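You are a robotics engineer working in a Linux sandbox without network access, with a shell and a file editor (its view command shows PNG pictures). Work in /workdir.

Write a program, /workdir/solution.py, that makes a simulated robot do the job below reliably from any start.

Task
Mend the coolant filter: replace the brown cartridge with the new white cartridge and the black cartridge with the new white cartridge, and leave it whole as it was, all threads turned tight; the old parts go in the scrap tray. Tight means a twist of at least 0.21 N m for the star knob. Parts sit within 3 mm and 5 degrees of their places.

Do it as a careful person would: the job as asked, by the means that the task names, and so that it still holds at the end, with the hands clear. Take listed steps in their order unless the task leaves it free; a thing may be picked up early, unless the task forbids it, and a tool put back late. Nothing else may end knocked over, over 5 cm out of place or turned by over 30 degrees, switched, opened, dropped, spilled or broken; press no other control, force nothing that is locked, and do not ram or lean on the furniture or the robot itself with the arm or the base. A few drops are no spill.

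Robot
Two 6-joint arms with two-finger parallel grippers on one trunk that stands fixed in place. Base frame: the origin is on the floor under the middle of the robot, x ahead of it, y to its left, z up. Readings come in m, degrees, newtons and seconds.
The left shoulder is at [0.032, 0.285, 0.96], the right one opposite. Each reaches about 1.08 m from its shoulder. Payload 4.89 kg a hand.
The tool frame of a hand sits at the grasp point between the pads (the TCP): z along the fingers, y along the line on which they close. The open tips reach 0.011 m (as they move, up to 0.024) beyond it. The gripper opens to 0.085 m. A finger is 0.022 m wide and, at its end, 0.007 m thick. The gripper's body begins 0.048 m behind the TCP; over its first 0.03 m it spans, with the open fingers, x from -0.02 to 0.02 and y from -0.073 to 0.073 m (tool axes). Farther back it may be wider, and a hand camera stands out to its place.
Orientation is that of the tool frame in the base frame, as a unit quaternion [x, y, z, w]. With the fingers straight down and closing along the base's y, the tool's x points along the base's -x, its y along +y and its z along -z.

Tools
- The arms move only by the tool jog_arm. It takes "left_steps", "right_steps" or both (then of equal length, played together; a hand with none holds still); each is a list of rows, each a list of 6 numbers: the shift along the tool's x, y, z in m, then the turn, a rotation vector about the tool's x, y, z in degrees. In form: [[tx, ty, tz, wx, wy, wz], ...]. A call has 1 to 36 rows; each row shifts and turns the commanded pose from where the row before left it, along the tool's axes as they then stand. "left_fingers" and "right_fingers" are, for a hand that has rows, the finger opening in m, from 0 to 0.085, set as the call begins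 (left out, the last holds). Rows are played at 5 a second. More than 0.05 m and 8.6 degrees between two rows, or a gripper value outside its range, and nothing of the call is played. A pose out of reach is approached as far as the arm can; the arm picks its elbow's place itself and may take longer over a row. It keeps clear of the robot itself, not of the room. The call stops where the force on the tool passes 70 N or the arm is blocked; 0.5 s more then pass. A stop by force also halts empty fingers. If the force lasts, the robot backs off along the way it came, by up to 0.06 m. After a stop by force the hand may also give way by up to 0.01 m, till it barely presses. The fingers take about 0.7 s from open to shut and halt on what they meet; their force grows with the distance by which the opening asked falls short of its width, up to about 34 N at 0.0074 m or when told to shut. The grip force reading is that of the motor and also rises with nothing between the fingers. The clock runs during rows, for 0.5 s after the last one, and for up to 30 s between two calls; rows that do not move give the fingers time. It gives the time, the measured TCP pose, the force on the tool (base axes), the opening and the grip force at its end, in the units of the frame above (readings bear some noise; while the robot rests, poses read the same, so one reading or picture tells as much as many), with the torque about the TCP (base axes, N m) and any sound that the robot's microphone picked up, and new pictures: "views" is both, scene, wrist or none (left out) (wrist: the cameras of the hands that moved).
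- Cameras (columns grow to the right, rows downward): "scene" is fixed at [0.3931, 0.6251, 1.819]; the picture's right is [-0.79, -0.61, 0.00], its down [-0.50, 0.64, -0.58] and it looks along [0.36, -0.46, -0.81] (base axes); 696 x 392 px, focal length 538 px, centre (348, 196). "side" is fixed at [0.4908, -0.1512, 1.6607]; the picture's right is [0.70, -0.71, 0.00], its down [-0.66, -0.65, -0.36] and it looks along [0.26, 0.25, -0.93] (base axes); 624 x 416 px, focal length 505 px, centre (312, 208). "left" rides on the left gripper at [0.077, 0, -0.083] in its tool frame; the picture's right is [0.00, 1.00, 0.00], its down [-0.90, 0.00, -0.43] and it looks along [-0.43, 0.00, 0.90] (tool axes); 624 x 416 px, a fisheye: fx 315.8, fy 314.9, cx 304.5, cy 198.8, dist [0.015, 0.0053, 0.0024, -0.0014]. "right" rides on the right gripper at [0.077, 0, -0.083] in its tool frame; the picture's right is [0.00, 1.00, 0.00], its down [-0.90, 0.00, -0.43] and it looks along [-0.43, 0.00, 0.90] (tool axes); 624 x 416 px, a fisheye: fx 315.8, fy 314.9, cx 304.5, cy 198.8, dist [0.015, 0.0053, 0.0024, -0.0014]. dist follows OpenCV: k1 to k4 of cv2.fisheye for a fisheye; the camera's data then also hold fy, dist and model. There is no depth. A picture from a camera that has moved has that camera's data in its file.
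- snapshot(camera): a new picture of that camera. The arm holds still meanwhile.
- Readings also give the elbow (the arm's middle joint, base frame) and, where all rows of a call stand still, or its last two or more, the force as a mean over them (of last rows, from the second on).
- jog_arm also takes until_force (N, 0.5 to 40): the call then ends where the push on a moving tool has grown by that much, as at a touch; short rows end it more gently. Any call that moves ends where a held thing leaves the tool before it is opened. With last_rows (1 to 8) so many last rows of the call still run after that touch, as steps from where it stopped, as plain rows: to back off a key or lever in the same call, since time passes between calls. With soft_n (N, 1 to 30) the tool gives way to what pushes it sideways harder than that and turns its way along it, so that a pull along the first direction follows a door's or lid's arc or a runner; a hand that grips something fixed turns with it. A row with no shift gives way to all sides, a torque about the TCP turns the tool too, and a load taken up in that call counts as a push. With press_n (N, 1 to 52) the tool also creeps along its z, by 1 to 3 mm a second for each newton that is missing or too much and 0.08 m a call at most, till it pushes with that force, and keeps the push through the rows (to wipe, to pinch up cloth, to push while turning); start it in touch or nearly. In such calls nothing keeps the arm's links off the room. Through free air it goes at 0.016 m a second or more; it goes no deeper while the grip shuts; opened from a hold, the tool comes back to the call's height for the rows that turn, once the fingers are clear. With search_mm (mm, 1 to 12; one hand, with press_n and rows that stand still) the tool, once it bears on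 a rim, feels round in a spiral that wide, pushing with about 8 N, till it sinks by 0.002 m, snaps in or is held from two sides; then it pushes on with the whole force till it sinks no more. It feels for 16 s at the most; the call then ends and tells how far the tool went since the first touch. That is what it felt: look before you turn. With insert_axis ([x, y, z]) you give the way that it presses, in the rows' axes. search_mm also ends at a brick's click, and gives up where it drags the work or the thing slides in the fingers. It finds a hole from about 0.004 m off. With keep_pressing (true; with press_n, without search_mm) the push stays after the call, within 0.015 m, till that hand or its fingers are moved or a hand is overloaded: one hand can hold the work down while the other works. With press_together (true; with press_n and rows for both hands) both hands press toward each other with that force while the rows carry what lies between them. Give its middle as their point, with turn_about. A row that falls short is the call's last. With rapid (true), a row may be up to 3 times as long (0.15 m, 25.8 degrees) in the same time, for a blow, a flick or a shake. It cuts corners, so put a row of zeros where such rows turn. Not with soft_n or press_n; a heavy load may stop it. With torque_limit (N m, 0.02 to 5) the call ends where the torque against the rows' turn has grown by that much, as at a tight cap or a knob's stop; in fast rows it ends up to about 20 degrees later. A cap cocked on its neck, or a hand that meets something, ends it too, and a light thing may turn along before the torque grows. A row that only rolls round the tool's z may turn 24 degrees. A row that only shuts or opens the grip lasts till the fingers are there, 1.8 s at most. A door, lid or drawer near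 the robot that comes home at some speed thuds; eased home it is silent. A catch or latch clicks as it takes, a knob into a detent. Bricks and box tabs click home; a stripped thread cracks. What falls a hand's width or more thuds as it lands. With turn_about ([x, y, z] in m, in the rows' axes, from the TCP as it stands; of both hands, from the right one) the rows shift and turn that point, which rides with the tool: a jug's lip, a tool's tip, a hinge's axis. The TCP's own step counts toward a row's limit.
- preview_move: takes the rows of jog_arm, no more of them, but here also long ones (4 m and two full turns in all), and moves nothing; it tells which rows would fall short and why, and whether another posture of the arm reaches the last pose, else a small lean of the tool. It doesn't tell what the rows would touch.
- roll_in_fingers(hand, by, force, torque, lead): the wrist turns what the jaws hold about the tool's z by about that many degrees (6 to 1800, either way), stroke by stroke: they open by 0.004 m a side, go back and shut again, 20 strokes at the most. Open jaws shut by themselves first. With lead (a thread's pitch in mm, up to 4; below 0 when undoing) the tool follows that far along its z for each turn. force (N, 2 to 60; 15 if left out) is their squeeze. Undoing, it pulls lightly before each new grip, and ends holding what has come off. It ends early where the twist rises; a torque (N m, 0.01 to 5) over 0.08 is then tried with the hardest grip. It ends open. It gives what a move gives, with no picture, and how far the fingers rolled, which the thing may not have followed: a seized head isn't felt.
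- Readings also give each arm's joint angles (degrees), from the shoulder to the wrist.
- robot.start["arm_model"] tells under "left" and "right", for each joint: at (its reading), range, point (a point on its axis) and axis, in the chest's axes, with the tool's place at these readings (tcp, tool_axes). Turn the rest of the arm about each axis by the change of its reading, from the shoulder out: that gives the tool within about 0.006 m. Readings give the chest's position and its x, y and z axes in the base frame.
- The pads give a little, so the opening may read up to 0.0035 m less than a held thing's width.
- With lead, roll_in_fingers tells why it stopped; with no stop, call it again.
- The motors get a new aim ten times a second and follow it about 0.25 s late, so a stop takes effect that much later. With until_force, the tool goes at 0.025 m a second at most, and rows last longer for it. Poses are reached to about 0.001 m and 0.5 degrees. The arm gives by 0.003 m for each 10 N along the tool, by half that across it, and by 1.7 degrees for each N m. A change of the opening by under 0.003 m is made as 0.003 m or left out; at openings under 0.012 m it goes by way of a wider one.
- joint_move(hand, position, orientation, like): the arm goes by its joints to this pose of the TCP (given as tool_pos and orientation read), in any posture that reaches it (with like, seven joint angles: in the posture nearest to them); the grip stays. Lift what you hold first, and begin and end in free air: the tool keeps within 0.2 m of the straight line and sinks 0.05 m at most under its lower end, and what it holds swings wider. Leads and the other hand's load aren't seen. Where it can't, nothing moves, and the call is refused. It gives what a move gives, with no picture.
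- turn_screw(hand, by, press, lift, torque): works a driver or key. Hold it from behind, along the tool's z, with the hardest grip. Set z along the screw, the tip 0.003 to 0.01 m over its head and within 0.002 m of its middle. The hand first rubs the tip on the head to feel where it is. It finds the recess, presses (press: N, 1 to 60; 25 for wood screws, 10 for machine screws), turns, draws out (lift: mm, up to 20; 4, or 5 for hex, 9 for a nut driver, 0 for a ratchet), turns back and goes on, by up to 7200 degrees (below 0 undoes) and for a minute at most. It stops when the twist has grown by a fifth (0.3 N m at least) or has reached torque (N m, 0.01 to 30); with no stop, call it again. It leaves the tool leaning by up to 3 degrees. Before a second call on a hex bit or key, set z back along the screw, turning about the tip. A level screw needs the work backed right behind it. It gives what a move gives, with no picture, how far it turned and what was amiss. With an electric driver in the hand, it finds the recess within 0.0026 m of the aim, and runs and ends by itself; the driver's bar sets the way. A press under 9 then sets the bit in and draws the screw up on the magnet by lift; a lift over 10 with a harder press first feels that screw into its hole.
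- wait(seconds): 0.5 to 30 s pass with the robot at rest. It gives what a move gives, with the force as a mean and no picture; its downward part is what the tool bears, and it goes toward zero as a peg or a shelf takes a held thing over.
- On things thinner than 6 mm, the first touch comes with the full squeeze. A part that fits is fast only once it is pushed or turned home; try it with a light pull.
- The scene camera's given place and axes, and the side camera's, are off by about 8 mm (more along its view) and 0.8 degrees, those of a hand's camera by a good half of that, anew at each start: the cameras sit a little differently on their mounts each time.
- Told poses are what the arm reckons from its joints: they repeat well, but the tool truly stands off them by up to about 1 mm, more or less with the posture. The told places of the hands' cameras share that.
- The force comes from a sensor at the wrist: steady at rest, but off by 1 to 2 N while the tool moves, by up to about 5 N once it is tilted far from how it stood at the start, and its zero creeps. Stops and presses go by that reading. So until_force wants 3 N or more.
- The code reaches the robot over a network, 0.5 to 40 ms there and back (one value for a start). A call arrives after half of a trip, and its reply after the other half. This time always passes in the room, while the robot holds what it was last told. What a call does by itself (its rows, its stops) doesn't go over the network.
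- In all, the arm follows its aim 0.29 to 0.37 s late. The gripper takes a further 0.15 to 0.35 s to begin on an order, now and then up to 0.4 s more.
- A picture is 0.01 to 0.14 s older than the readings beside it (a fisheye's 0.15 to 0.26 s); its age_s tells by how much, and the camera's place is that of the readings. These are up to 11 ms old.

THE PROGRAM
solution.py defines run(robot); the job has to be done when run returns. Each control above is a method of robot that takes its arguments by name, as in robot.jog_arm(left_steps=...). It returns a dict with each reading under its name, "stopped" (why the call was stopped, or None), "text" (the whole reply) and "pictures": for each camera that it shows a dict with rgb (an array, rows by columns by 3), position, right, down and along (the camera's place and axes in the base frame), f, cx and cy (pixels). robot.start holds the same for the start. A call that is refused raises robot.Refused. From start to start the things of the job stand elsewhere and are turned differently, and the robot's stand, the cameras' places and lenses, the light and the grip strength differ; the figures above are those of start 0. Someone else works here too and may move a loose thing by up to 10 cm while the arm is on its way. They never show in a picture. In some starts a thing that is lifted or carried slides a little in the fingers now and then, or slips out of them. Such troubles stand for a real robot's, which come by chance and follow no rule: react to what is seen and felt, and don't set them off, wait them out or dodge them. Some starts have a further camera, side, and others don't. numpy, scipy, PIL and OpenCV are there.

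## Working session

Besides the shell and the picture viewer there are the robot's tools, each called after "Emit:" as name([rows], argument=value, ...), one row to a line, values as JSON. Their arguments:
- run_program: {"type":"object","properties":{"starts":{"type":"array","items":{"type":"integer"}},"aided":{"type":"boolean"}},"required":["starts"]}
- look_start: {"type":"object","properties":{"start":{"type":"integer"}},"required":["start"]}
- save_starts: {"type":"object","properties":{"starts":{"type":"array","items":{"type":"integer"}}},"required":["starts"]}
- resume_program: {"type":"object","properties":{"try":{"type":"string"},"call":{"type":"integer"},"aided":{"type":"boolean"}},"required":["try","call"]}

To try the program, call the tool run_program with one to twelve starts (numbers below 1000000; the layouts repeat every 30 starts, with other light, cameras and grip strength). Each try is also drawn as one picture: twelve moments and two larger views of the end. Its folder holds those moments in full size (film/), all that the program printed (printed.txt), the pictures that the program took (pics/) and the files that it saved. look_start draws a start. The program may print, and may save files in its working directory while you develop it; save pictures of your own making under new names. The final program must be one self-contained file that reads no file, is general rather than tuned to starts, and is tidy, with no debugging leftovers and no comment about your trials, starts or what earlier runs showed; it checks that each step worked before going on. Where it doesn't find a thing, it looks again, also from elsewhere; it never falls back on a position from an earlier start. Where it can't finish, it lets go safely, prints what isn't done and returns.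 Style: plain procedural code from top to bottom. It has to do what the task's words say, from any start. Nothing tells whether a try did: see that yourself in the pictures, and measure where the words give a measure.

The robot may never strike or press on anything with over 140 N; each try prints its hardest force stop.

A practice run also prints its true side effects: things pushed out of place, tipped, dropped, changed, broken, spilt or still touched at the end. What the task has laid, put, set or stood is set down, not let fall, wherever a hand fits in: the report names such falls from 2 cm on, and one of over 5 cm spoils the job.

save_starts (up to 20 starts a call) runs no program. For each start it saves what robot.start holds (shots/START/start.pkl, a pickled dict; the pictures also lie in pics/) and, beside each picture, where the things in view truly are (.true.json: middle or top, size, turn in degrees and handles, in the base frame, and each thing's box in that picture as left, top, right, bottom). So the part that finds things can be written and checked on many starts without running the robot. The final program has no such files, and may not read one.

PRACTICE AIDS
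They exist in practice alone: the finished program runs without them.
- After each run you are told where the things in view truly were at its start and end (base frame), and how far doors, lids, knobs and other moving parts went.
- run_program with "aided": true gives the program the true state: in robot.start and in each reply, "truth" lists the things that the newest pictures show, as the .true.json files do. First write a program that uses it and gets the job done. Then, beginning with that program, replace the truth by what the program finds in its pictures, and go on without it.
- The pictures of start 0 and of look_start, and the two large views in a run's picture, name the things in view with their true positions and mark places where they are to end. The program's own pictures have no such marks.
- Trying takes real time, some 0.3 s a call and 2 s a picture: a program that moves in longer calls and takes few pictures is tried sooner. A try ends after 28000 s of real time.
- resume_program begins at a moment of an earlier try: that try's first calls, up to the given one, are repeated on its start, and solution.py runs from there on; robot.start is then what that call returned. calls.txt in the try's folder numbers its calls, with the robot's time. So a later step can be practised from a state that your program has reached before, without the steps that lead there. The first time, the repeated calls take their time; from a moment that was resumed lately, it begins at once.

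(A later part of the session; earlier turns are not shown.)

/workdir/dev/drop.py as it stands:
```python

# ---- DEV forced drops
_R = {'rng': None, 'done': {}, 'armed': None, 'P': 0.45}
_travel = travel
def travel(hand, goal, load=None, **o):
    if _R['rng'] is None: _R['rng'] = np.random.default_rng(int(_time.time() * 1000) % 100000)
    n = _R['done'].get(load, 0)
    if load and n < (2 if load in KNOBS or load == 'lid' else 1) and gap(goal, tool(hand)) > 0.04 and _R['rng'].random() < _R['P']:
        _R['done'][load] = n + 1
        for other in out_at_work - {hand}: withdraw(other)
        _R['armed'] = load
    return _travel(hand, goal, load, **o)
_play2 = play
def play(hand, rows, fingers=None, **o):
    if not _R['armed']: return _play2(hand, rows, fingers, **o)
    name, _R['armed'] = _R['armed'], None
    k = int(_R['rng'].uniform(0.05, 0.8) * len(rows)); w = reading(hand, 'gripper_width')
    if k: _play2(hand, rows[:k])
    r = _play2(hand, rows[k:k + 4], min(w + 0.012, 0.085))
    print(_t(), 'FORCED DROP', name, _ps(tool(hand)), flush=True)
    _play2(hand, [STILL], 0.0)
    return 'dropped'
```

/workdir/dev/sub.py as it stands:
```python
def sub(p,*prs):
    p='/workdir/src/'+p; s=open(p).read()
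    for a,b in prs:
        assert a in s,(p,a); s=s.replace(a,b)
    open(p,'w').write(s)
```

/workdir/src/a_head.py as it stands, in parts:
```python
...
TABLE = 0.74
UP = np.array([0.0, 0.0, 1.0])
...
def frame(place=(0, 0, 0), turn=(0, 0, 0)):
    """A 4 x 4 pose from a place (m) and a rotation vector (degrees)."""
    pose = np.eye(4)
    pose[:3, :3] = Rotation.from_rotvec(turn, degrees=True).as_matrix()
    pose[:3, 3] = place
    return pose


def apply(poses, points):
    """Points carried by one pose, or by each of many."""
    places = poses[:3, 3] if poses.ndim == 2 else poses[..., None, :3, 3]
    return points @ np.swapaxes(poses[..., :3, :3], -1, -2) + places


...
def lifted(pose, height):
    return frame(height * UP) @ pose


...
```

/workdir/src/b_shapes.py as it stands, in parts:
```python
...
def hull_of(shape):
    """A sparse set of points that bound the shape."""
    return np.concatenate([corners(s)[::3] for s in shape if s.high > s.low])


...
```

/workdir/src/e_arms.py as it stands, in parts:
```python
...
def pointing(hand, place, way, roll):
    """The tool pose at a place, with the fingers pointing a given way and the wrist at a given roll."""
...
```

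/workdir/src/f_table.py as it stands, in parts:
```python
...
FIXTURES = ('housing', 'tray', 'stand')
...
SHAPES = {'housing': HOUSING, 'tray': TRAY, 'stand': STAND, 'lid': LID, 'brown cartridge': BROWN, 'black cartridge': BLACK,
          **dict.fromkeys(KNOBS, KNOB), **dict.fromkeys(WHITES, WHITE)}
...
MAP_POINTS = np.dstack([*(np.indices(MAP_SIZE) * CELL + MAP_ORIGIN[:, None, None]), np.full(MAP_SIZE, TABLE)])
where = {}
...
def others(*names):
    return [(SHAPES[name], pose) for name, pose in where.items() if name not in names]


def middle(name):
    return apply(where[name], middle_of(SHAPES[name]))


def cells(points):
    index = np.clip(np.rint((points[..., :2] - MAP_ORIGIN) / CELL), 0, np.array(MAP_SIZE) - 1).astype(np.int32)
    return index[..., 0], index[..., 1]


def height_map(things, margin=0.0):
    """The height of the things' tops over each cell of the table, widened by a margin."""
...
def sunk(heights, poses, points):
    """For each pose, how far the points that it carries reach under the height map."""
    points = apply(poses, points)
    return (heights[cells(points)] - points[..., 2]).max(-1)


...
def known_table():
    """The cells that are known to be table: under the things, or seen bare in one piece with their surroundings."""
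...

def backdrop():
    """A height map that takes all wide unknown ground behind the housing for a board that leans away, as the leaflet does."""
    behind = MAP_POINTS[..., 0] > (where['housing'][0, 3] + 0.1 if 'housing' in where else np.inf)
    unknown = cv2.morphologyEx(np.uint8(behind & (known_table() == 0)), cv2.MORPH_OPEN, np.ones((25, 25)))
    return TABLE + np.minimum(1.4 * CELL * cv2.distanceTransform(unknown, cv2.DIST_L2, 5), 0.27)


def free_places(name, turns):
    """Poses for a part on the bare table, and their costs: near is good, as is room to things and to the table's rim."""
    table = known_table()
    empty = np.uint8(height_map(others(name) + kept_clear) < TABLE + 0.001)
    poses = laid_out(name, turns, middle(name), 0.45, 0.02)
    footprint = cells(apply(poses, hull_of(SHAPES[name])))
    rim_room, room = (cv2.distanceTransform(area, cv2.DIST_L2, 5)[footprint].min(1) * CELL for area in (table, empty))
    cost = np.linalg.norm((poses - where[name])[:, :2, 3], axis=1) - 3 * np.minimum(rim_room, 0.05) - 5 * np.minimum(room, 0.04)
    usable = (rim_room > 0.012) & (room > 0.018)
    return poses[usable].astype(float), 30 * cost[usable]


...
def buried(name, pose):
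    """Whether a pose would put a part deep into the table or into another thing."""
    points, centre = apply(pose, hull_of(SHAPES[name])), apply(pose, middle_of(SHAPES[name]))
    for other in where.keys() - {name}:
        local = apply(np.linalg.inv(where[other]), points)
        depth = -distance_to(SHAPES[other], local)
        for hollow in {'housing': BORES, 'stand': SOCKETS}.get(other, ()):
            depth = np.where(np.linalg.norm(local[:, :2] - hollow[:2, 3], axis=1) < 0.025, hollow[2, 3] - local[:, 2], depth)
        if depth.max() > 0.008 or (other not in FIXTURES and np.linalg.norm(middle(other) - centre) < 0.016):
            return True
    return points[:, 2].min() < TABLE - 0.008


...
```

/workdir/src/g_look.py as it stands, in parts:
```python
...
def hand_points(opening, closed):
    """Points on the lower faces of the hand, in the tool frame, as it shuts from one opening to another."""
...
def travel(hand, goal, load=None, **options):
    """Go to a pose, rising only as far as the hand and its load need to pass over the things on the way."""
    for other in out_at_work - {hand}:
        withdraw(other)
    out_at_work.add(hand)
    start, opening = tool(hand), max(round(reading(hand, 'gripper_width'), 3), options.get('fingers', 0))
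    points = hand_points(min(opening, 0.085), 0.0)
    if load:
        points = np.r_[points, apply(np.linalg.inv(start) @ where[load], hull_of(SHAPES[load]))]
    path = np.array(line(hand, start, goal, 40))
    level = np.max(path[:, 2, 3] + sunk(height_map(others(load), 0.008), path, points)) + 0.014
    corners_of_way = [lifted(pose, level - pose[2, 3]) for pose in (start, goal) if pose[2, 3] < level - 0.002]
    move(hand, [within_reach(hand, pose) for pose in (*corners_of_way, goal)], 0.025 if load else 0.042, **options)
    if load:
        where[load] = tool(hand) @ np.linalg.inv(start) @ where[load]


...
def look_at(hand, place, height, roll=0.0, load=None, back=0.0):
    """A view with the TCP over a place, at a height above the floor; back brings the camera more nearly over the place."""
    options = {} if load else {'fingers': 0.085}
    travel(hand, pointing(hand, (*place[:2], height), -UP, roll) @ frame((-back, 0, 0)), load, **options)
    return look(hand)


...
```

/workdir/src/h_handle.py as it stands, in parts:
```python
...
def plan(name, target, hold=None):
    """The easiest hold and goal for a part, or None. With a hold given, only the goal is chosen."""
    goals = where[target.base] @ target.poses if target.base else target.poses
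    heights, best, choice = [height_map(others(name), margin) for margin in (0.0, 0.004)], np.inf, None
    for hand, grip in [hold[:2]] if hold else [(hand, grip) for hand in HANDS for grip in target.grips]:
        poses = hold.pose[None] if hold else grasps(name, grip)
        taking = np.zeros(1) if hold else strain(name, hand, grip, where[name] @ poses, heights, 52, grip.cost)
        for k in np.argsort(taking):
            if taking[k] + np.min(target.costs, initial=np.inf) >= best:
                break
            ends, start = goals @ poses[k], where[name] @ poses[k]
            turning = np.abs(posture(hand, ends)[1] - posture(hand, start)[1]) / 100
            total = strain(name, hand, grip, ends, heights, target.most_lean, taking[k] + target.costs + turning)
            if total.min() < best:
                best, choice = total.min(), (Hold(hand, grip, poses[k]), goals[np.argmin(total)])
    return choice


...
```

```bash
cd /workdir && cat > /tmp/e.py <<'EOF'
exec(open('/workdir/dev/sub.py').read())
sub('f_table.py',
('''def backdrop():''','''def front_edge():
    """The map's row at the table's front edge: the last before the fixtures that is not bare for much of its length."""
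    columns = slice(*sorted(cells(middle(name))[1] for name in ('tray', 'stand')))
    free = height_map(others(), 0.012)[:, columns] < TABLE + 0.001
    marked = cv2.dilate(np.uint8(~bare), np.ones((3, 1)))[:, columns] * free
    first = min(cells(apply(where[name], hull_of(SHAPES[name])))[0].min() for name in FIXTURES)
    return np.flatnonzero((marked.sum(1) > 0.5 * free.sum(1))[:first]).max(initial=0)


def backdrop():'''),
('''def free_places(name, turns):''','''def obstacles(name, margin):
    """The height map of all but the named thing."""
    return np.maximum(height_map(others(name), margin), backdrop())


def free_places(name, turns):'''),
('''    table = known_table()
    empty''','''    table = known_table()
    table[:front_edge()] = 0
    table[(MAP_POINTS[..., 1] - middle('tray')[1]) * (middle('stand') - middle('tray'))[1] < 0] = 0
    empty'''),
('''deep into the table or into another thing."""''','''deep into the table, the backdrop or another thing."""'''),
('''    return points[:, 2].min() < TABLE - 0.008''','''    return points[:, 2].min() < TABLE - 0.008 or backdrop()[cells(centre)] > centre[2] + 0.045'''))
sub('g_look.py',
('sunk(height_map(others(load), 0.008), path, points)','sunk(obstacles(load, 0.008), path, points)'),
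('''    options = {} if load else {'fingers': 0.085}
    travel(hand, pointing(hand, (*place[:2], height), -UP, roll) @ frame((-back, 0, 0)), load, **options)
''','''    goal = pointing(hand, (*place[:2], height), -UP, roll) @ frame((-back, 0, 0))
    rise = max(sunk(obstacles(load, 0.008), goal, hand_points(0.085, 0.0)) + 0.014, 0.0)
    travel(hand, lifted(goal, rise), load, **({} if load else {'fingers': 0.085}))
'''))
sub('h_handle.py',
('[height_map(others(name), margin) for margin in (0.0, 0.004)]','[obstacles(name, margin) for margin in (0.0, 0.004)]'))
EOF
python3 /tmp/e.py && ./mk.sh dev/log.py dev/drop.py && cat dev/t7.py | head -40; cat dev/bare.py; python3 tab.py 2>/dev/null | head -35
```

```text
1548 solution.py
exec(open('/workdir/dev/lib.py').read())
def state(f):
    d=pickle.load(open(f,'rb')); where.clear(); where.update(d['where']); mount.update(d['mount'])
def tpose(t,shape,flip=0):
    p=frame(turn=(t['yaw']+flip)*UP)@frame(turn=(0,t['tilt'],0)); p[:3,3]=np.array(t['centre'])-p[:3,:3]@middle_of(shape); return p
if __name__=='__main__':
  ims=[]
  for run,ids,name in (('016_start1',(21,22,23),'brown cartridge'),('016_start14',None,'black cartridge')):
    if ids is None:
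        import re; L=open(f'runs/{run}/log.txt').read(); ids=[int(x) for x in re.search(r'> find black.*?\(v(\d+),v(\d+),v(\d+)\)',L,re.S).groups()]
    fs=[f'runs/{run}/v{i:03d}.pkl' for i in ids]; state(fs[0]); V=[load(f) for f in fs]
    t=[t for v in V for t in v['truth'] if name in t['name'] and 'centre' in t][0]; print(t)
    for v in V:
        ims.append(draw(v,[(TRAY,where['tray'])],3,15))
  sheet(ims,3,(520,400))
exec(open('/workdir/dev/t7.py').read().split("if __name__")[0])
ims=[]
for arg in sys.argv[1:]:
    run,n=arg.split(':'); bare.fill(False)
    for f in sorted(glob.glob(f'runs/{run}/v*.pkl'))[:int(n)]: state(f); note_bare_table(load(f))
    im=np.zeros((*MAP_SIZE,3),np.uint8); im[bare]=(70,70,70); im[known_table()>0]=(190,190,190); b=backdrop()-TABLE
    im[...,0]=np.where(b>0,120+b*500,im[...,0]); im[height_map(others())>TABLE+.001]=(0,120,200)
    for x in np.arange(0.4,1.25,0.1): im[int((x-0.35)/CELL),::6]=(0,255,0)
    ims.append(np.ascontiguousarray(im[::-1,::-1]))
sheet(ims,3,(520,360))
0 4 | 0.799 0.016 -64 | 0.776 0.241 -122 | 0.758 -0.207 -89 | -               set()
1 4 | 0.868 0.011 -65 | 0.796 0.275 -121 | 0.855 -0.209 -84 | -               set()
2 4 | 0.855 0.031 -70 | 0.829 0.241 -103 | 0.796 -0.208 -99 | -               set()
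3 4 | 0.712 0.049 -34 | 0.836 0.262 -81 | 0.715 -0.148 -84 | -               set()
4 4 | 0.823 0.066 -89 | 0.809 0.299 -107 | -              | -               set()
5 4 | 0.891 0.084 -100 | -              | -              | -               set()
6 4 | 0.700 0.036 -121 | 0.795 0.271 -99 | 0.737 -0.200 -96 | 0.970 -0.030 -92  set()
7 4 | 0.865 0.005 -69 | -              | 0.812 -0.196 -89 | -               set()
8 4 | 0.853 0.062 -106 | 0.780 0.272 -102 | 0.817 -0.170 -96 | -               set()
9 4 | 0.784 0.005 -77 | 0.749 0.211 -116 | 0.654 -0.213 -84 | -               set()
10 4 | 0.692 0.096 -33 | 0.729 0.313 -64 | 0.664 -0.148 -104 | -               set()
11 4 | 0.830 0.078 -117 | -              | 0.703 -0.143 -97 | -               set()
12 4 | 0.733 -0.035 -53 | 0.777 0.148 -94 | 0.756 -0.251 -77 | -               set()
13 4 | 0.705 0.016 -95 | 0.789 0.289 -79 | -              | -               set()
14 4 | 0.746 -0.084 -49 | -              | 0.744 -0.304 -102 | -               set()
15 4 | 0.859 0.007 -66 | -              | 0.867 -0.207 -80 | -               set()
16 4 | 0.813 0.045 -83 | 0.908 0.248 -116 | 0.853 -0.162 -97 | -               set()
17 4 | 0.695 0.087 -93 | -              | 0.803 -0.122 -101 | -               set()
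18 4 | 0.795 0.019 -110 | 0.836 0.246 -64 | 0.717 -0.214 -97 | -               set()
19 4 | 0.828 -0.015 -55 | 0.771 0.231 -71 | 0.786 -0.244 -83 | -               set()
20 4 | 0.761 -0.100 -59 | 0.789 0.176 -114 | 0.791 -0.306 -96 | -               set()
21 4 | 0.867 0.013 -104 | 0.827 0.216 -86 | 0.798 -0.183 -88 | -               set()
22 4 | 0.783 0.055 -55 | 0.809 0.332 -74 | 0.836 -0.148 -93 | -               set()
23 4 | 0.764 0.060 -78 | 0.753 0.264 -117 | 0.689 -0.147 -88 | -               set()
24 4 | 0.731 0.006 -53 | 0.725 0.210 -87 | 0.707 -0.219 -90 | 0.967 -0.052 -93  set()
25 4 | 0.813 0.020 -37 | 0.825 0.217 -79 | 0.764 -0.226 -56 | -               set()
26 4 | 0.871 -0.077 -51 | -              | 0.807 -0.279 -96 | -               set()
27 4 | 0.797 0.005 -94 | 0.884 0.218 -86 | 0.840 -0.214 -92 | -               set()
28 4 | 0.797 0.011 -65 | -              | 0.851 -0.210 -79 | -               set()
29 4 | 0.842 0.034 -141 | 0.894 0.207 -92 | 0.875 -0.188 -93 | -               set()
```

```bash
cd /workdir && cat dev/lib.py | head -30; python3 dev/bare.py 018_start1:3 018_start5:3 018_start10:8 019_start9:8 019_start6:8 019_start2:8 && ls runs | tail -12
```

```text
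import pickle,glob,time,sys
for f in sorted(glob.glob('/workdir/src/*.py')): exec(compile(open(f).read(),f,'exec'))
from PIL import Image
np.set_printoptions(suppress=True,precision=3,linewidth=170)
def load(f):
    d=pickle.load(open(f,'rb')); h=list(d['pictures'])[0]
    T=np.eye(4); T[:3,:3]=Rotation.from_quat(d[h+'_orientation']).as_matrix(); T[:3,3]=d[h+'_tool_pos']
    v=make_view(h,d['pictures'][h],T,d[h+'_gripper_width']); v['truth']=d.get('truth',[]); v['tool']=T; v['name']=f
    return v
def tp(t): return frame([*t['centre'][:2],t['foot_top_z'][0]],[0,0,t['yaw']])
def tr(v,n): return [tp(t) for t in v['truth'] if n in t['name'] and 'centre' in t]
def draw(v,items,sc=3,crop=None,others=()):
    im=np.clip(255*(v['rgb']/255.)**0.75,0,255).astype(np.uint8); im=cv2.resize(im,None,fx=sc,fy=sc,interpolation=cv2.INTER_CUBIC)
    m=cv2.resize(v['clear'],None,fx=sc,fy=sc); e=cv2.Canny((m>0.5).astype(np.uint8)*255,50,100); im[e>0]=(255,255,0)
    allp=[]
    for i,(s,p) in enumerate(items):
        P,N=seen_edges(v,s,p,[o for j,o in enumerate(items) if j!=i and o[0] is not TRAY]+list(others))
        if len(P)==0: continue
        px=project(v,apply(p,P)); o,w=match_edges(v,px,N,2); allp.append(px)
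        for q,a,b in zip(px,o,w): cv2.circle(im,tuple(int(round(c*16)) for c in (q+0.5)*sc-0.5),16,(0,255,0) if abs(a)<0.8 and b>0.2 else (255,0,0),-1,cv2.LINE_AA,4)
    if crop and allp:
        a=np.concatenate(allp); lo=np.maximum(a.min(0)-crop,0); hi=a.max(0)+crop
        im=im[int(lo[1]*sc):int(hi[1]*sc),int(lo[0]*sc):int(hi[0]*sc)]
    return im
def sheet(ims,cols,cell,out='/workdir/v/a.png'):
    W=Image.new('RGB',(cell[0]*cols,cell[1]*((len(ims)+cols-1)//cols)))
    for i,im in enumerate(ims):
        im=Image.fromarray(im); s=min(cell[0]/im.width,cell[1]/im.height); W.paste(im.resize((int(im.width*s),int(im.height*s)),Image.LANCZOS),(i%cols*cell[0],i//cols*cell[1]))
    W.save(out)
017_start29
017_start5
018_start1
018_start10
018_start26
018_start5
019_start0
019_start2
019_start4
019_start6
019_start8
019_start9
```

View /workdir/v/a.png

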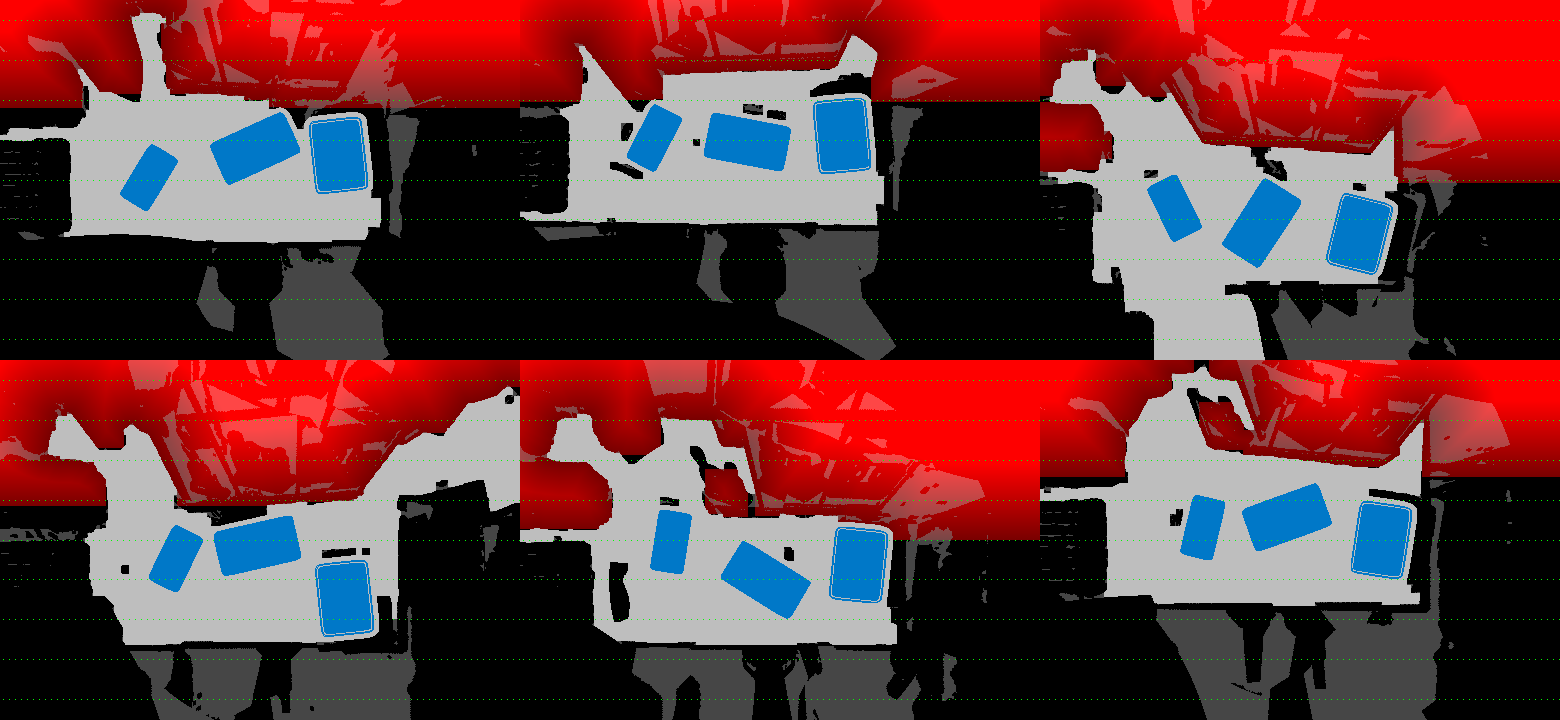

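Emit:
run_program(starts=[30,32,34,38,39,41], aided=true)

```text
start 30: the program ran to its end; ended at 1170 s after 494 calls; force stops 0; side effects: none; picture: runs/020_start30/film.png
truly, at the start (base frame, m): filter housing middle [0.799, 0.016, 0.793], turned -64.0 degrees; white cartridge middle [0.743, 0.261, 0.788], turned -122.0 degrees; white cartridge middle [0.808, 0.221, 0.788], turned -122.0 degrees; filter lid middle [0.799, 0.016, 0.835], turned -64.0 degrees; star knob middle [0.767, 0.081, 0.848], turned -64.0 degrees; star knob middle [0.831, -0.049, 0.848], turned -64.0 degrees; scrap tray top [0.758, -0.207, 0.746], turned -89.0 degrees; scrap tray middle [0.758, -0.207, 0.759], turned -89.0 degrees; cartridge stand middle [0.776, 0.241, 0.749], turned -122.0 degrees
truly, at the end (base frame, m): filter housing middle [0.799, 0.016, 0.793], turned -64.0 degrees; white cartridge middle [0.785, 0.045, 0.799], turned -149.0 degrees; white cartridge middle [0.813, -0.012, 0.799], turned -139.0 degrees; filter lid middle [0.799, 0.017, 0.835], turned -64.0 degrees; star knob middle [0.767, 0.081, 0.848], turned 18.0 degrees; star knob middle [0.83, -0.048, 0.848], turned -40.0 degrees; brown cartridge middle [0.728, -0.213, 0.768], turned -30.0 degrees; black cartridge middle [0.802, -0.211, 0.787], turned -76.0 degrees; scrap tray top [0.757, -0.212, 0.746], turned -91.0 degrees; yellow hose plug middle [0.712, 0.51, 0.747], turned 170.0 degrees; blue hose plug middle [0.74, 0.51, 0.747], turned 170.0 degrees; scrap tray middle [0.757, -0.212, 0.759], turned -91.0 degrees; cartridge stand middle [0.776, 0.241, 0.749], turned -122.0 degrees; yellow hose plug middle [0.768, 0.51, 0.747], turned 170.0 degrees; blue hose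 plug middle [0.796, 0.51, 0.747], turned 170.0 degrees; yellow hose plug middle [0.824, 0.51, 0.747], turned 170.0 degrees
The first knob has slipped out of the fingers. | The second knob has slipped out of the fingers. | The brown cartridge has slipped out of the fingers. | The first white cartridge has slipped out of the fingers. | The second knob has slipped out of the fingers. | The filter is mended.

start 32: the program ran to its end; ended at 1769 s after 724 calls; force stops 0; side effects: none; picture: runs/020_start32/film.png
truly, at the start (base frame, m): filter housing middle [0.855, 0.031, 0.793], turned -70.0 degrees; white cartridge middle [0.792, 0.25, 0.788], turned -103.0 degrees; white cartridge middle [0.866, 0.232, 0.788], turned -103.0 degrees; filter lid middle [0.855, 0.031, 0.835], turned -70.0 degrees; star knob middle [0.83, 0.099, 0.848], turned -70.0 degrees; star knob middle [0.879, -0.036, 0.848], turned -70.0 degrees; scrap tray top [0.796, -0.208, 0.746], turned -99.0 degrees; scrap tray middle [0.796, -0.208, 0.759], turned -99.0 degrees
truly, at the end (base frame, m): filter housing middle [0.855, 0.031, 0.793], turned -70.0 degrees; white cartridge middle [0.844, 0.062, 0.799], turned -51.0 degrees; white cartridge middle [0.866, 0.001, 0.799], turned -114.0 degrees; filter lid middle [0.855, 0.032, 0.835], turned -70.0 degrees; star knob middle [0.831, 0.099, 0.848], turned -7.0 degrees; star knob middle [0.879, -0.036, 0.848], turned 44.0 degrees; brown cartridge middle [0.753, -0.175, 0.787], turned -89.0 degrees; black cartridge middle [0.842, -0.186, 0.787], turned -93.0 degrees; scrap tray top [0.796, -0.203, 0.746], turned -99.0 degrees; blue hose plug middle [0.678, 0.51, 0.747], turned 170.0 degrees; yellow hose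 plug middle [0.706, 0.51, 0.747], turned 170.0 degrees; blue hose plug middle [0.734, 0.51, 0.747], turned 170.0 degrees; yellow hose plug middle [0.762, 0.51, 0.747], turned 170.0 degrees; blue hose plug middle [0.79, 0.51, 0.747], turned 170.0 degrees; scrap tray middle [0.796, -0.203, 0.759], turned -99.0 degrees; cartridge stand middle [0.829, 0.241, 0.749], turned -103.0 degrees
The second knob has slipped out of the fingers. | The first white cartridge has slipped out of the fingers. | The black cartridge has slipped out of the fingers. | The second white cartridge has slipped out of the fingers. | The filter is mended.

start 34: the program ran to its end; ended at 1241 s after 589 calls; force stops 0; side effects: none; picture: runs/020_start34/film.png
truly, at the start (base frame, m): filter housing middle [0.823, 0.066, 0.793], turned -89.0 degrees; white cartridge middle [0.773, 0.31, 0.788], turned -107.0 degrees; white cartridge middle [0.846, 0.288, 0.788], turned -107.0 degrees; filter lid middle [0.823, 0.066, 0.835], turned -89.0 degrees; star knob middle [0.822, 0.138, 0.848], turned -89.0 degrees; star knob middle [0.825, -0.006, 0.848], turned -89.0 degrees; scrap tray top [0.847, -0.13, 0.746], turned -87.0 degrees; cartridge stand middle [0.809, 0.299, 0.749], turned -107.0 degrees; blue hose plug middle [0.678, 0.56, 0.747], turned 170.0 degrees; yellow hose plug middle [0.706, 0.56, 0.747], turned 170.0 degrees; blue hose plug middle [0.734, 0.56, 0.747], turned 170.0 degrees; yellow hose plug middle [0.762, 0.56, 0.747], turned 170.0 degrees; blue hose plug middle [0.79, 0.56, 0.747], turned 170.0 degrees; yellow hose plug middle [0.818, 0.56, 0.747], turned 170.0 degrees; blue hose plug middle [0.846, 0.56, 0.747], turned 170.0 degrees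; scrap tray middle [0.847, -0.13, 0.759], turned -87.0 degrees
truly, at the end (base frame, m): filter housing middle [0.824, 0.066, 0.793], turned -89.0 degrees; white cartridge middle [0.824, 0.098, 0.799], turned -136.0 degrees; white cartridge middle [0.846, 0.288, 0.788], turned -107.0 degrees; filter lid middle [0.708, 0.106, 0.753], turned -90.0 degrees; star knob middle [0.799, 0.457, 0.755], turned -45.0 degrees; star knob middle [0.755, -0.022, 0.755], turned 80.0 degrees; brown cartridge middle [0.85, -0.128, 0.768], turned -91.0 degrees; black cartridge middle [0.934, 0.185, 0.781], turned 41.0 degrees; scrap tray top [0.847, -0.13, 0.746], turned -87.0 degrees; blue hose plug middle [0.678, 0.56, 0.747], turned 170.0 degrees; yellow hose plug middle [0.706, 0.56, 0.747], turned 170.0 degrees; cartridge stand middle [0.809, 0.299, 0.749], turned -107.0 degrees; blue hose plug middle [0.734, 0.56, 0.747], turned 170.0 degrees; yellow hose plug middle [0.762, 0.56, 0.747], turned 170.0 degrees; blue hose plug middle [0.79, 0.56, 0.747], turned 170.0 degrees; yellow hose plug middle [0.818, 0.56, 0.747], turned 170.0 degrees
The second knob has slipped out of the fingers. | The lid has slipped out of the fingers. | The brown cartridge has slipped out of the fingers. | The first white cartridge has slipped out of the fingers. | The black cartridge has slipped out of the fingers. | Stopped: the black cartridge is not in the tray. Not done: replace the black cartridge, put the lid back, tigh

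start 38: the program ran to its end; ended at 1316 s after 490 calls; force stops 0; side effects: none; picture: runs/020_start38/film.png
truly, at the start (base frame, m): filter housing middle [0.853, 0.062, 0.793], turned -106.0 degrees; white cartridge middle [0.743, 0.28, 0.788], turned -102.0 degrees; white cartridge middle [0.817, 0.264, 0.788], turned -102.0 degrees; filter lid middle [0.853, 0.062, 0.835], turned -106.0 degrees; star knob middle [0.874, 0.131, 0.848], turned -106.0 degrees; star knob middle [0.833, -0.007, 0.848], turned -106.0 degrees; scrap tray top [0.817, -0.17, 0.746], turned -96.0 degrees; scrap tray middle [0.817, -0.17, 0.759], turned -96.0 degrees; cartridge stand middle [0.78, 0.272, 0.749], turned -102.0 degrees; blue hose plug middle [0.628, 0.51, 0.747], turned 170.0 degrees
truly, at the end (base frame, m): filter housing middle [0.854, 0.063, 0.793], turned -106.0 degrees; white cartridge middle [0.61, 0.217, 0.761], turned -25.0 degrees; white cartridge middle [0.817, 0.265, 0.788], turned -102.0 degrees; filter lid middle [0.734, 0.1, 0.753], turned -106.0 degrees; star knob middle [0.896, 0.212, 0.755], turned -2.0 degrees; star knob middle [0.655, -0.029, 0.755], turned 30.0 degrees; brown cartridge middle [0.771, -0.14, 0.787], turned -120.0 degrees; black cartridge middle [0.845, 0.032, 0.799], turned -106.0 degrees; scrap tray top [0.817, -0.17, 0.746], turned -96.0 degrees; blue hose plug middle [0.628, 0.51, 0.747], turned 170.0 degrees; yellow hose plug middle [0.656, 0.51, 0.747], turned 170.0 degrees; blue hose plug middle [0.684, 0.51, 0.747], turned 170.0 degrees; yellow hose plug middle [0.712, 0.51, 0.747], turned 170.0 degrees; blue hose plug middle [0.74, 0.51, 0.747], turned 170.0 degrees; cartridge stand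 middle [0.78, 0.273, 0.749], turned -102.0 degrees; yellow hose plug middle [0.768, 0.51, 0.747], turned 170.0 degrees
The second knob has slipped out of the fingers. | The second knob has slipped out of the fingers. | The first white cartridge has slipped out of the fingers. | The first white cartridge has slipped out of the fingers. | Stopped: the first white cartridge cannot be found. Not done: replace the brown cartridge, replace the black c

start 39: the program ran to its end; ended at 705 s after 319 calls; force stops 0; side effects: none; picture: runs/020_start39/film.png
truly, at the start (base frame, m): filter housing middle [0.784, 0.005, 0.793], turned -77.0 degrees; white cartridge middle [0.715, 0.228, 0.788], turned -116.0 degrees; white cartridge middle [0.783, 0.194, 0.788], turned -116.0 degrees; filter lid middle [0.784, 0.005, 0.835], turned -77.0 degrees; star knob middle [0.768, 0.076, 0.848], turned -77.0 degrees; star knob middle [0.8, -0.065, 0.848], turned -77.0 degrees; scrap tray top [0.654, -0.213, 0.746], turned -84.0 degrees; scrap tray middle [0.654, -0.213, 0.759], turned -84.0 degrees; cartridge stand middle [0.749, 0.211, 0.749], turned -116.0 degrees; blue hose plug middle [0.578, 0.46, 0.747], turned 170.0 degrees; yellow hose plug middle [0.606, 0.46, 0.747], turned 170.0 degrees; blue hose plug middle [0.634, 0.46, 0.747], turned 170.0 degrees
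truly, at the end (base frame, m): filter housing middle [0.785, 0.005, 0.793], turned -77.0 degrees; white cartridge middle [0.778, 0.036, 0.799], turned -132.0 degrees; white cartridge middle [0.792, -0.026, 0.799], turned -132.0 degrees; filter lid middle [0.695, 0.004, 0.753], turned -78.0 degrees; star knob middle [0.689, 0.136, 0.755], turned 7.0 degrees; star knob middle [0.821, -0.145, 0.755], turned 19.0 degrees; brown cartridge middle [0.699, -0.182, 0.787], turned -113.0 degrees; black cartridge middle [0.608, -0.198, 0.787], turned -90.0 degrees; scrap tray top [0.654, -0.213, 0.746], turned -84.0 degrees; blue hose plug middle [0.578, 0.46, 0.747], turned 170.0 degrees; yellow hose plug middle [0.606, 0.46, 0.747], turned 170.0 degrees; blue hose plug middle [0.634, 0.46, 0.747], turned 170.0 degrees; yellow hose plug middle [0.662, 0.46, 0.747], turned 170.0 degrees; blue hose plug middle [0.69, 0.46, 0.747], turned 170.0 degrees; scrap tray middle [0.654, -0.213, 0.759], turned -84.0 degrees; yellow hose plug middle [0.718, 0.46, 0.747], turned 170.0 degrees
The lid has slipped out of the fingers. | The brown cartridge has slipped out of the fingers. | The first white cartridge has slipped out of the fingers. | The second white cartridge has slipped out of the fingers. | Stopped: there is no way to take the lid to a free place. Not done: put the lid back, tighten the first knob,

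start 41: the program ran to its end; ended at 1486 s after 579 calls; force stops 0; side effects: clogged was dropped, not set down; picture: runs/020_start41/film.png
truly, at the start (base frame, m): filter housing middle [0.83, 0.078, 0.793], turned -117.0 degrees; white cartridge middle [0.805, 0.332, 0.788], turned -80.0 degrees; white cartridge middle [0.88, 0.346, 0.788], turned -80.0 degrees; filter lid middle [0.83, 0.078, 0.835], turned -117.0 degrees; star knob middle [0.863, 0.142, 0.848], turned -117.0 degrees; star knob middle [0.798, 0.013, 0.848], turned -117.0 degrees; scrap tray top [0.703, -0.143, 0.746], turned -97.0 degrees; scrap tray middle [0.703, -0.143, 0.759], turned -97.0 degrees; yellow hose plug middle [0.656, 0.56, 0.747], turned 170.0 degrees; blue hose plug middle [0.684, 0.56, 0.747], turned 170.0 degrees; blue hose plug middle [0.628, 0.56, 0.747], turned 170.0 degrees; yellow hose plug middle [0.712, 0.56, 0.747], turned 170.0 degrees; blue hose plug middle [0.74, 0.56, 0.747], turned 170.0 degrees; cartridge stand middle [0.843, 0.339, 0.749], turned -80.0 degrees; yellow hose plug middle [0.768, 0.56, 0.747], turned 170.0 degrees; blue hose plug middle [0.796, 0.56, 0.747], turned 170.0 degrees
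truly, at the end (base frame, m): filter housing middle [0.83, 0.077, 0.793], turned -117.0 degrees; white cartridge middle [0.845, 0.105, 0.799], turned 146.0 degrees; white cartridge middle [0.817, 0.049, 0.799], turned 133.0 degrees; filter lid middle [0.748, 0.12, 0.753], turned -118.0 degrees; star knob middle [0.871, 0.226, 0.754], turned 54.0 degrees; star knob middle [0.678, -0.007, 0.755], turned -40.0 degrees; brown cartridge middle [0.657, -0.114, 0.787], turned -135.0 degrees; black cartridge middle [0.748, -0.172, 0.787], turned -112.0 degrees; scrap tray top [0.703, -0.143, 0.746], turned -97.0 degrees; blue hose plug middle [0.628, 0.56, 0.747], turned 170.0 degrees; yellow hose plug middle [0.656, 0.56, 0.747], turned 170.0 degrees; blue hose plug middle [0.684, 0.56, 0.747], turned 170.0 degrees; yellow hose plug middle [0.712, 0.56, 0.747], turned 170.0 degrees; scrap tray middle [0.703, -0.143, 0.759], turned -97.0 degrees; blue hose plug middle [0.74, 0.56, 0.747], turned 170.0 degrees; cartridge stand middle [0.843, 0.339, 0.749], turned -80.0 degrees
The second knob has slipped out of the fingers. | The first white cartridge has slipped out of the fingers. | The black cartridge has slipped out of the fingers. | The second white cartridge has slipped out of the fingers. | The lid has slipped out of the fingers. | Stopped: there is no way to take the lid to a free place. Not done: put the lid back, tighten the first knob,
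```

```bash
cd /workdir; for s in 34; do echo == $s; n=$(grep -n "FORCED DROP black" runs/020_start$s/log.txt | head -1 | cut -d: -f1); tail -n +$n runs/020_start$s/log.txt | grep -v "confirm\|plan " | cut -c1-210 | head -50; done
```

```text
== 34
 969.5 c409 ... FORCED DROP black cartridge [0.7561 -0.0213 0.9500 y135.3 t179.8]
The black cartridge has slipped out of the fingers.
 973.5 c412 ... > find black cartridge
 989.5 c419 ....  best_fit black cartridge <100500> = (0.6202,[0.9857 -0.0022 0.7609 y135.2 t90.0])  q 0.62 0.60 0.33 0.60 cpu4.8
 989.5 c419 .... > inspect black cartridge [0.9566 0.0267 0.7609]
1014.0 c426 .....  best_fit black cartridge <7486> = (0.5271,[0.9846 -0.0016 0.7611 y135.0 t90.0])  q 0.53 0.52 0.20 0.22 cpu3.0
1014.0 c426 .....  best_fit black cartridge <19872> = (0.5239,[0.9390 0.0438 0.7617 y46.7 t90.8])  q 0.46 0.52 0.34 0.25 cpu2.4
1014.0 c426 .... < inspect = (0.5271,[0.9846 -0.0016 0.7611 y135.0 t90.0])  q 0.46 0.52 0.34 0.25 cpu6.3
1014.0 c426 . > put_on_table black cartridge
1014.0 c426 .. > take black cartridge l:0.042:[-0.0114 -0.0030 0.0519 y-165.0 t130.0]
1030.4 c433 ... l 5 {'until_force': 6} [0.9495 0.0377 0.7724 y-32.4 t137.9] F [-0.9, 2.4, -0.4] Tz -0.05 w 0.0624 
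1032.5 c434 .. < take = True [0.9845 -0.0010 0.7614 y135.2 t90.0] ERR [1.4 0.9 0.4] Ty-135.0 Tt90 q 0.47 cpu0.3
1033.7 c435 .. l 3 {'until_force': 8} [0.9496 0.0374 0.7865 y-32.6 t138.1] F [-0.7, 2.5, -2.1] Tz -0.08 w 0.0415 
1033.7 c435 ..  lift_clear black cartridge l:0.042:[-0.0114 -0.0030 0.0519 y-165.0 t130.0] = True [0.9842 -0.0012 0.7748 y129.9 t89.6] ERR [ 1.1  0.6 14.1] Ty-135.0 Tt90 q cpu0.0
1033.7 c435 .. > carry black cartridge l:0.042:[-0.0114 -0.0030 0.0519 y-165.0 t130.0] T:None:3360
1041.9 c437 ...  grip_as_seen black cartridge l:0.042:[-0.0114 -0.0030 0.0519 y-165.0 t130.0] = l:0.042:[-0.0102 -0.0025 0.0501 y-163.9 t130.3] [0.9557 0.0092 0.7625 y-89.6 t1.2] ERR [-0.1  1.1  2.5] Ty43.0 Tt1
1041.9 c437 .. < carry = (l:0.042:[-0.0102 -0.0025 0.0501 y-163.9 t130.3],[0.9556 0.0074 0.7400 y-90.0 t0.0]) [0.9557 0.0092 0.7625 y-89.6 t1.2] ERR [-0.1  1.1  2.5] Ty43.0 Tt1 q 0.47 0.42 0.15 0.15 cpu0.4
1041.9 c437 .. > set_down black cartridge l:0.042:[-0.0102 -0.0025 0.0501 y-163.9 t130.3] [0.9556 0.0074 0.7400 y-90.0 t0.0]
1046.8 c442 ... l 10 {'until_force': 4} [0.9531 0.0178 0.7923 y106.2 t130.1] F [-1.4, 3.5, 0.1] Tz 0.02 w 0.0415 stopped in row 4 (left hand): the force on the tool changed by as much as was asked; the commande
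1046.8 c442 ...  lower left 0.0260 = 0.0168  q cpu0.0
1049.9 c445 . > put_on_table black cartridge
1049.9 c445 .. > take black cartridge l:0.016:[-0.0036 -0.0062 0.0927 y-120.0 t160.0]
1059.0 c449 ... l 5 {'until_force': 6} [0.9501 0.0108 0.8319 y150.1 t160.1] F [0.2, -0.1, -0.4] Tz 0.02 w 0.0404 
1060.4 c450 .. < take = True [0.9561 0.0072 0.7387 y-90.1 t0.0] ERR [ 0.1  1.2 -1.3] Ty43.0 Tt0 q 0.62 cpu0.3
1061.6 c451 .. l 3 {'until_force': 8} [0.9502 0.0109 0.8453 y150.1 t160.1] F [0.0, -0.1, -2.2] Tz 0.0 w 0.0161 
1061.6 c451 ..  lift_clear black cartridge l:0.016:[-0.0036 -0.0062 0.0927 y-120.0 t160.0] = True [0.9562 0.0073 0.7526 y-89.9 t0.1] ERR [ 0.3  1.3 12.6] Ty43.0 Tt0 q cpu0.0
1061.6 c451 .. > carry black cartridge l:0.016:[-0.0036 -0.0062 0.0927 y-120.0 t160.0] T:None:3852
1063.4 c453 ...  grip_as_seen black cartridge l:0.016:[-0.0036 -0.0062 0.0927 y-120.0 t160.0] = l:0.016:[-0.0019 -0.0066 0.0930 y-120.2 t160.1] [0.9367 0.0051 0.7599 y-89.9 t0.6] ERR [-0.2  1.5 -1.2] Ty43.0 Tt1
1063.4 c453 .. < carry = (l:0.016:[-0.0019 -0.0066 0.0930 y-120.2 t160.1],[0.9361 0.0054 0.7400 y-90.0 t0.0]) [0.9367 0.0051 0.7599 y-89.9 t0.6] ERR [-0.2  1.5 -1.2] Ty43.0 Tt1 q 0.54 0.52 0.26 0.23 cpu0.3
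1063.4 c453 .. > set_down black cartridge l:0.016:[-0.0019 -0.0066 0.0930 y-120.2 t160.1] [0.9361 0.0054 0.7400 y-90.0 t0.0]
1069.2 c459 ... l 10 {'until_force': 4} [0.9295 0.0072 0.8319 y149.7 t159.8] F [0.2, -0.3, 0.1] Tz 0.05 w 0.0161 stopped in row 5 (left hand): the force on the tool changed by as much as was asked; the commande
1069.2 c459 ...  lower left 0.0260 = 0.0125  q cpu0.0
1072.5 c462 . > put_on_table black cartridge
1072.5 c462 .. > take black cartridge l:0.016:[-0.0026 -0.0045 0.0923 y-120.0 t165.0]
1080.6 c467 ... l 6 {'until_force': 6} [0.9318 0.0078 0.8309 y149.9 t165.1] F [0.1, -0.3, -0.3] Tz 0.03 w 0.0404 
1082.1 c468 .. < take = True [0.9362 0.0053 0.7389 y-90.0 t0.0] ERR [ 0.2  1.3 -1.1] Ty43.0 Tt0 q 0.65 cpu0.3
1083.3 c469 .. l 3 {'until_force': 8} [0.9319 0.0078 0.8442 y150.1 t164.8] F [0.1, 0.0, -1.9] Tz 0.0 w 0.0161 
1083.3 c469 ..  lift_clear black cartridge l:0.016:[-0.0026 -0.0045 0.0923 y-120.0 t165.0] = True [0.9364 0.0048 0.7519 y-90.0 t0.3] ERR [ 0.4  1.  11.9] Ty43.0 Tt0 q cpu0.0
1083.3 c469 .. > carry black cartridge l:0.016:[-0.0026 -0.0045 0.0923 y-120.0 t165.0] T:None:3341
1085.4 c471 ...  grip_as_seen black cartridge l:0.016:[-0.0026 -0.0045 0.0923 y-120.0 t165.0] = l:0.016:[-0.0015 -0.0045 0.0924 y-120.1 t164.8] [0.9356 0.0065 0.7604 y-90.0 t0.1] ERR [-0.4  1.6 -1.6] Ty43.0 Tt0
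1085.4 c471 .. < carry = (l:0.016:[-0.0015 -0.0045 0.0924 y-120.1 t164.8],[0.9354 0.0053 0.7400 y-90.0 t0.0]) [0.9356 0.0065 0.7604 y-90.0 t0.1] ERR [-0.4  1.6 -1.6] Ty43.0 Tt0 q 0.54 0.50 0.38 0.25 cpu0.3
1085.4 c471 .. > set_down black cartridge l:0.016:[-0.0015 -0.0045 0.0924 y-120.1 t164.8] [0.9354 0.0053 0.7400 y-90.0 t0.0]
1088.1 c473 ... l 10 {'until_force': 4} [0.9314 0.0067 0.8309 y149.9 t164.8] F [-0.2, -0.2, 0.1] Tz 0.03 w 0.0161 stopped in row 6 (left hand): the force on the tool changed by as much as was asked; the command
1088.1 c473 ...  lower left 0.0260 = 0.0130  q cpu0.0
1091.4 c476 . > put_on_table black cartridge
1091.4 c476 .. > take black cartridge l:0.016:[-0.0013 -0.0050 0.0923 y-105.0 t165.0]
1099.5 c480 ... l 6 {'until_force': 6} [0.9300 0.0070 0.8310 y165.3 t165.1] F [0.0, -0.3, -0.2] Tz 0.04 w 0.0404 
1100.9 c481 .. < take = True [0.9354 0.0054 0.7388 y-89.5 t0.0] ERR [-0.6  1.4 -1.2] Ty43.0 Tt0 q 0.65 cpu0.3
1102.1 c482 .. l 3 {'until_force': 8} [0.9300 0.0072 0.8453 y165.3 t165.1] F [0.0, -0.3, -1.8] Tz 0.02 w 0.0156 
1102.1 c482 ..  lift_clear black cartridge l:0.016:[-0.0013 -0.0050 0.0923 y-105.0 t165.0] = True [0.9347 0.0057 0.7530 y-89.7 t0.2] ERR [-1.1  1.8 13. ] Ty43.0 Tt0 q cpu0.0
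```

```bash
cd /workdir && for s in 39 41; do echo == $s; tail -n 22 runs/020_start$s/log.txt | cut -c1-210; done
```

```text
== 39
 678.0 c306 . < take = True [0.7846 0.1941 0.7462 y-26.0 t0.0] ERR [ 1.6  0.1 -0.8] Ty-111.0 Tt0 q 0.73 cpu0.4
 679.3 c307 . l 3 {'until_force': 8} [0.7849 0.1948 0.8509 y168.6 t179.7] F [-0.6, 0.6, -0.6] Tz 0.01 w 0.0155 
 679.3 c307 .  lift_clear second white cartridge l:0.016:[-0.0000 -0.0000 0.0902 y-165.0 t180.0] = True [0.7853 0.1949 0.7607 y-26.4 t0.3] ERR [ 2.1  0.9 13.7] Ty-111.0 Tt0 q cpu0.0
 679.3 c307 . > carry second white cartridge l:0.016:[-0.0000 -0.0000 0.0902 y-165.0 t180.0] T:housing:24
 679.3 c307 ..  plan second white cartridge T:housing:24 = (l:0.016:[-0.0000 -0.0000 0.0902 y-165.0 t180.0],[0.7936 -0.0260 0.7580 y-47.1 t0.0])  q cpu0.1
 684.3 c309 ..  grip_as_seen second white cartridge l:0.016:[-0.0000 -0.0000 0.0902 y-165.0 t180.0] = l:0.016:[0.0006 0.0001 0.0900 y-165.0 t179.8] [0.7938 -0.0261 0.8380 y-46.9 t0.5] ERR [ 1.8  0.2 -0. ] Ty-13
 684.3 c309 ..  confirm housing (v54) = True [0.7865 0.0053 0.7400 y-77.0 t0.0] ERR [1.5 0.3 0. ] Ty-77.0 Tt0 q 0.59 cpu0.2
 684.3 c309 . < carry = (l:0.016:[0.0006 0.0001 0.0900 y-165.0 t179.8],[0.7938 -0.0258 0.7580 y-47.0 t0.0]) [0.7938 -0.0261 0.8380 y-46.9 t0.5] ERR [ 1.8  0.2 -0. ] Ty-132.0 Tt0 q 0.59 cpu0.5
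 684.3 c309 . > insert l:0.016:[0.0006 0.0001 0.0900 y-165.0 t179.8] [0.7938 -0.0258 0.7580 y-47.0 t0.0] 0.0640
 692.7 c314 .. l 19 {'until_force': 9} [0.7939 -0.0261 0.8481 y148.1 t179.7] F [-2.0, 1.3, 7.6] Tz 0.03 w 0.0155 
 692.7 c314 ..  lower left 0.0740 = 0.0047  q cpu0.0
 692.7 c314 . < insert = True  q cpu0.0
 695.5 c316 . > is_seated second white cartridge [0.0320 0.0000 0.0180 y0.0 t0.0] left
 696.4 c317 ..  confirm housing (v55) = True [0.7864 0.0053 0.7400 y-76.9 t0.0] ERR [1.4 0.3 0. ] Ty-77.0 Tt0 q 0.54 cpu0.2
 696.4 c317 . < is_seated = True [0.7938 -0.0260 0.7566 y-46.9 t0.0] ERR [ 1.8  0.  -1.4] Ty-132.0 Tt0 q 0.54 0.68 cpu0.3
 696.4 c317  > fit lid [0.0000 0.0000 0.0820 y0.0 t0.0] T:housing:2 0.0240
 696.4 c317 .  plan lid T:housing:2 = None  q cpu0.1
 696.4 c317 . > put_on_table lid
 696.4 c317 ..  plan lid T:None:505 = None  q cpu0.1
 696.4 c317 ..  plan lid T:None:4352 = None  q cpu0.1
 696.4 c317 ..  plan lid T:None:510 = None  q cpu0.1
Stopped: there is no way to take the lid to a free place. Not done: put the lid back, tighten the first knob, tighten the second knob.
== 41
1412.0 c559 . < take = True [0.7092 0.1356 0.7394 y60.0 t0.0] ERR [ 0.2 -0.4 -0.6] Ty-120.0 Tt0 q 0.64 cpu0.4
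1413.2 c560 . l 3 {'until_force': 8} [0.7086 0.1351 0.7738 y-120.4 t179.8] F [0.3, 0.1, -3.9] Tz 0.02 w 0.0581 
1413.2 c560 .  lift_clear lid l:0.058:[-0.0000 0.0000 0.0205 y180.0 t180.0] = True [0.7086 0.1352 0.7533 y59.6 t0.2] ERR [-0.4 -0.9 13.3] Ty-120.0 Tt0 q cpu0.0
1413.2 c560 . > carry lid l:0.058:[-0.0000 0.0000 0.0205 y180.0 t180.0] T:housing:2
1413.2 c560 ..  plan lid T:housing:2 = (l:0.058:[-0.0000 0.0000 0.0205 y180.0 t180.0],[0.8302 0.0760 0.8220 y63.2 t0.0])  q cpu0.1
1416.7 c562 .. l 2 {} [0.7503 0.1174 0.8819 y-116.2 t179.9] F [0.1, -0.2, -1.3] Tz 0.03 w 0.0708  heard: thud
1416.7 c562 .. FORCED DROP lid [0.7503 0.1174 0.8819 y-116.2 t179.9]
The lid has slipped out of the fingers.
1421.6 c565 .. > find lid
1431.5 c571 ...  best_fit housing <59634> = (0.1431,[0.8139 0.0437 0.7364 y64.6 t0.0])  q 0.13 0.14 0.12 0.10 cpu7.0
1431.5 c571 ...  confirm housing (v151,v152,v153) = False [0.8302 0.0760 0.7400 y63.2 t0.0] ERR [ 0.2 -1.   0. ] Ty-117.0 Tt0 q 0.13 0.14 0.12 0.10 cpu9.7
1431.5 c571 ...  best_fit lid <633150> = (0.7162,[0.7477 0.1188 0.7378 y61.9 t0.0])  q 0.72 0.40 0.40 0.37 cpu15.0
1431.5 c571 ... > inspect lid [0.7477 0.1188 0.7508]
1467.0 c577 ....  best_fit lid <49644> = (0.7268,[0.7478 0.1187 0.7387 y61.9 t0.0])  q 0.73 0.26 0.38 0.22 cpu4.1
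1467.0 c577 ....  best_fit lid <119232> = (0.7281,[0.7477 0.1188 0.7387 y61.9 t0.5])  q 0.72 0.73 0.64 0.41 cpu4.4
1467.0 c577 ... < inspect = (0.7268,[0.7478 0.1187 0.7387 y61.9 t0.0])  q 0.72 0.73 0.64 0.41 cpu11.0
1467.0 c577 .  plan lid T:housing:2 = None  q cpu0.1
1467.0 c577 . > put_on_table lid
1467.0 c577 ..  plan lid T:None:755 = None  q cpu0.1
1467.0 c577 ..  plan lid T:None:4229 = None  q cpu0.1
1467.0 c577 ..  plan lid T:None:755 = None  q cpu0.1
Stopped: there is no way to take the lid to a free place. Not done: put the lid back, tighten the first knob, tighten the second knob.
```

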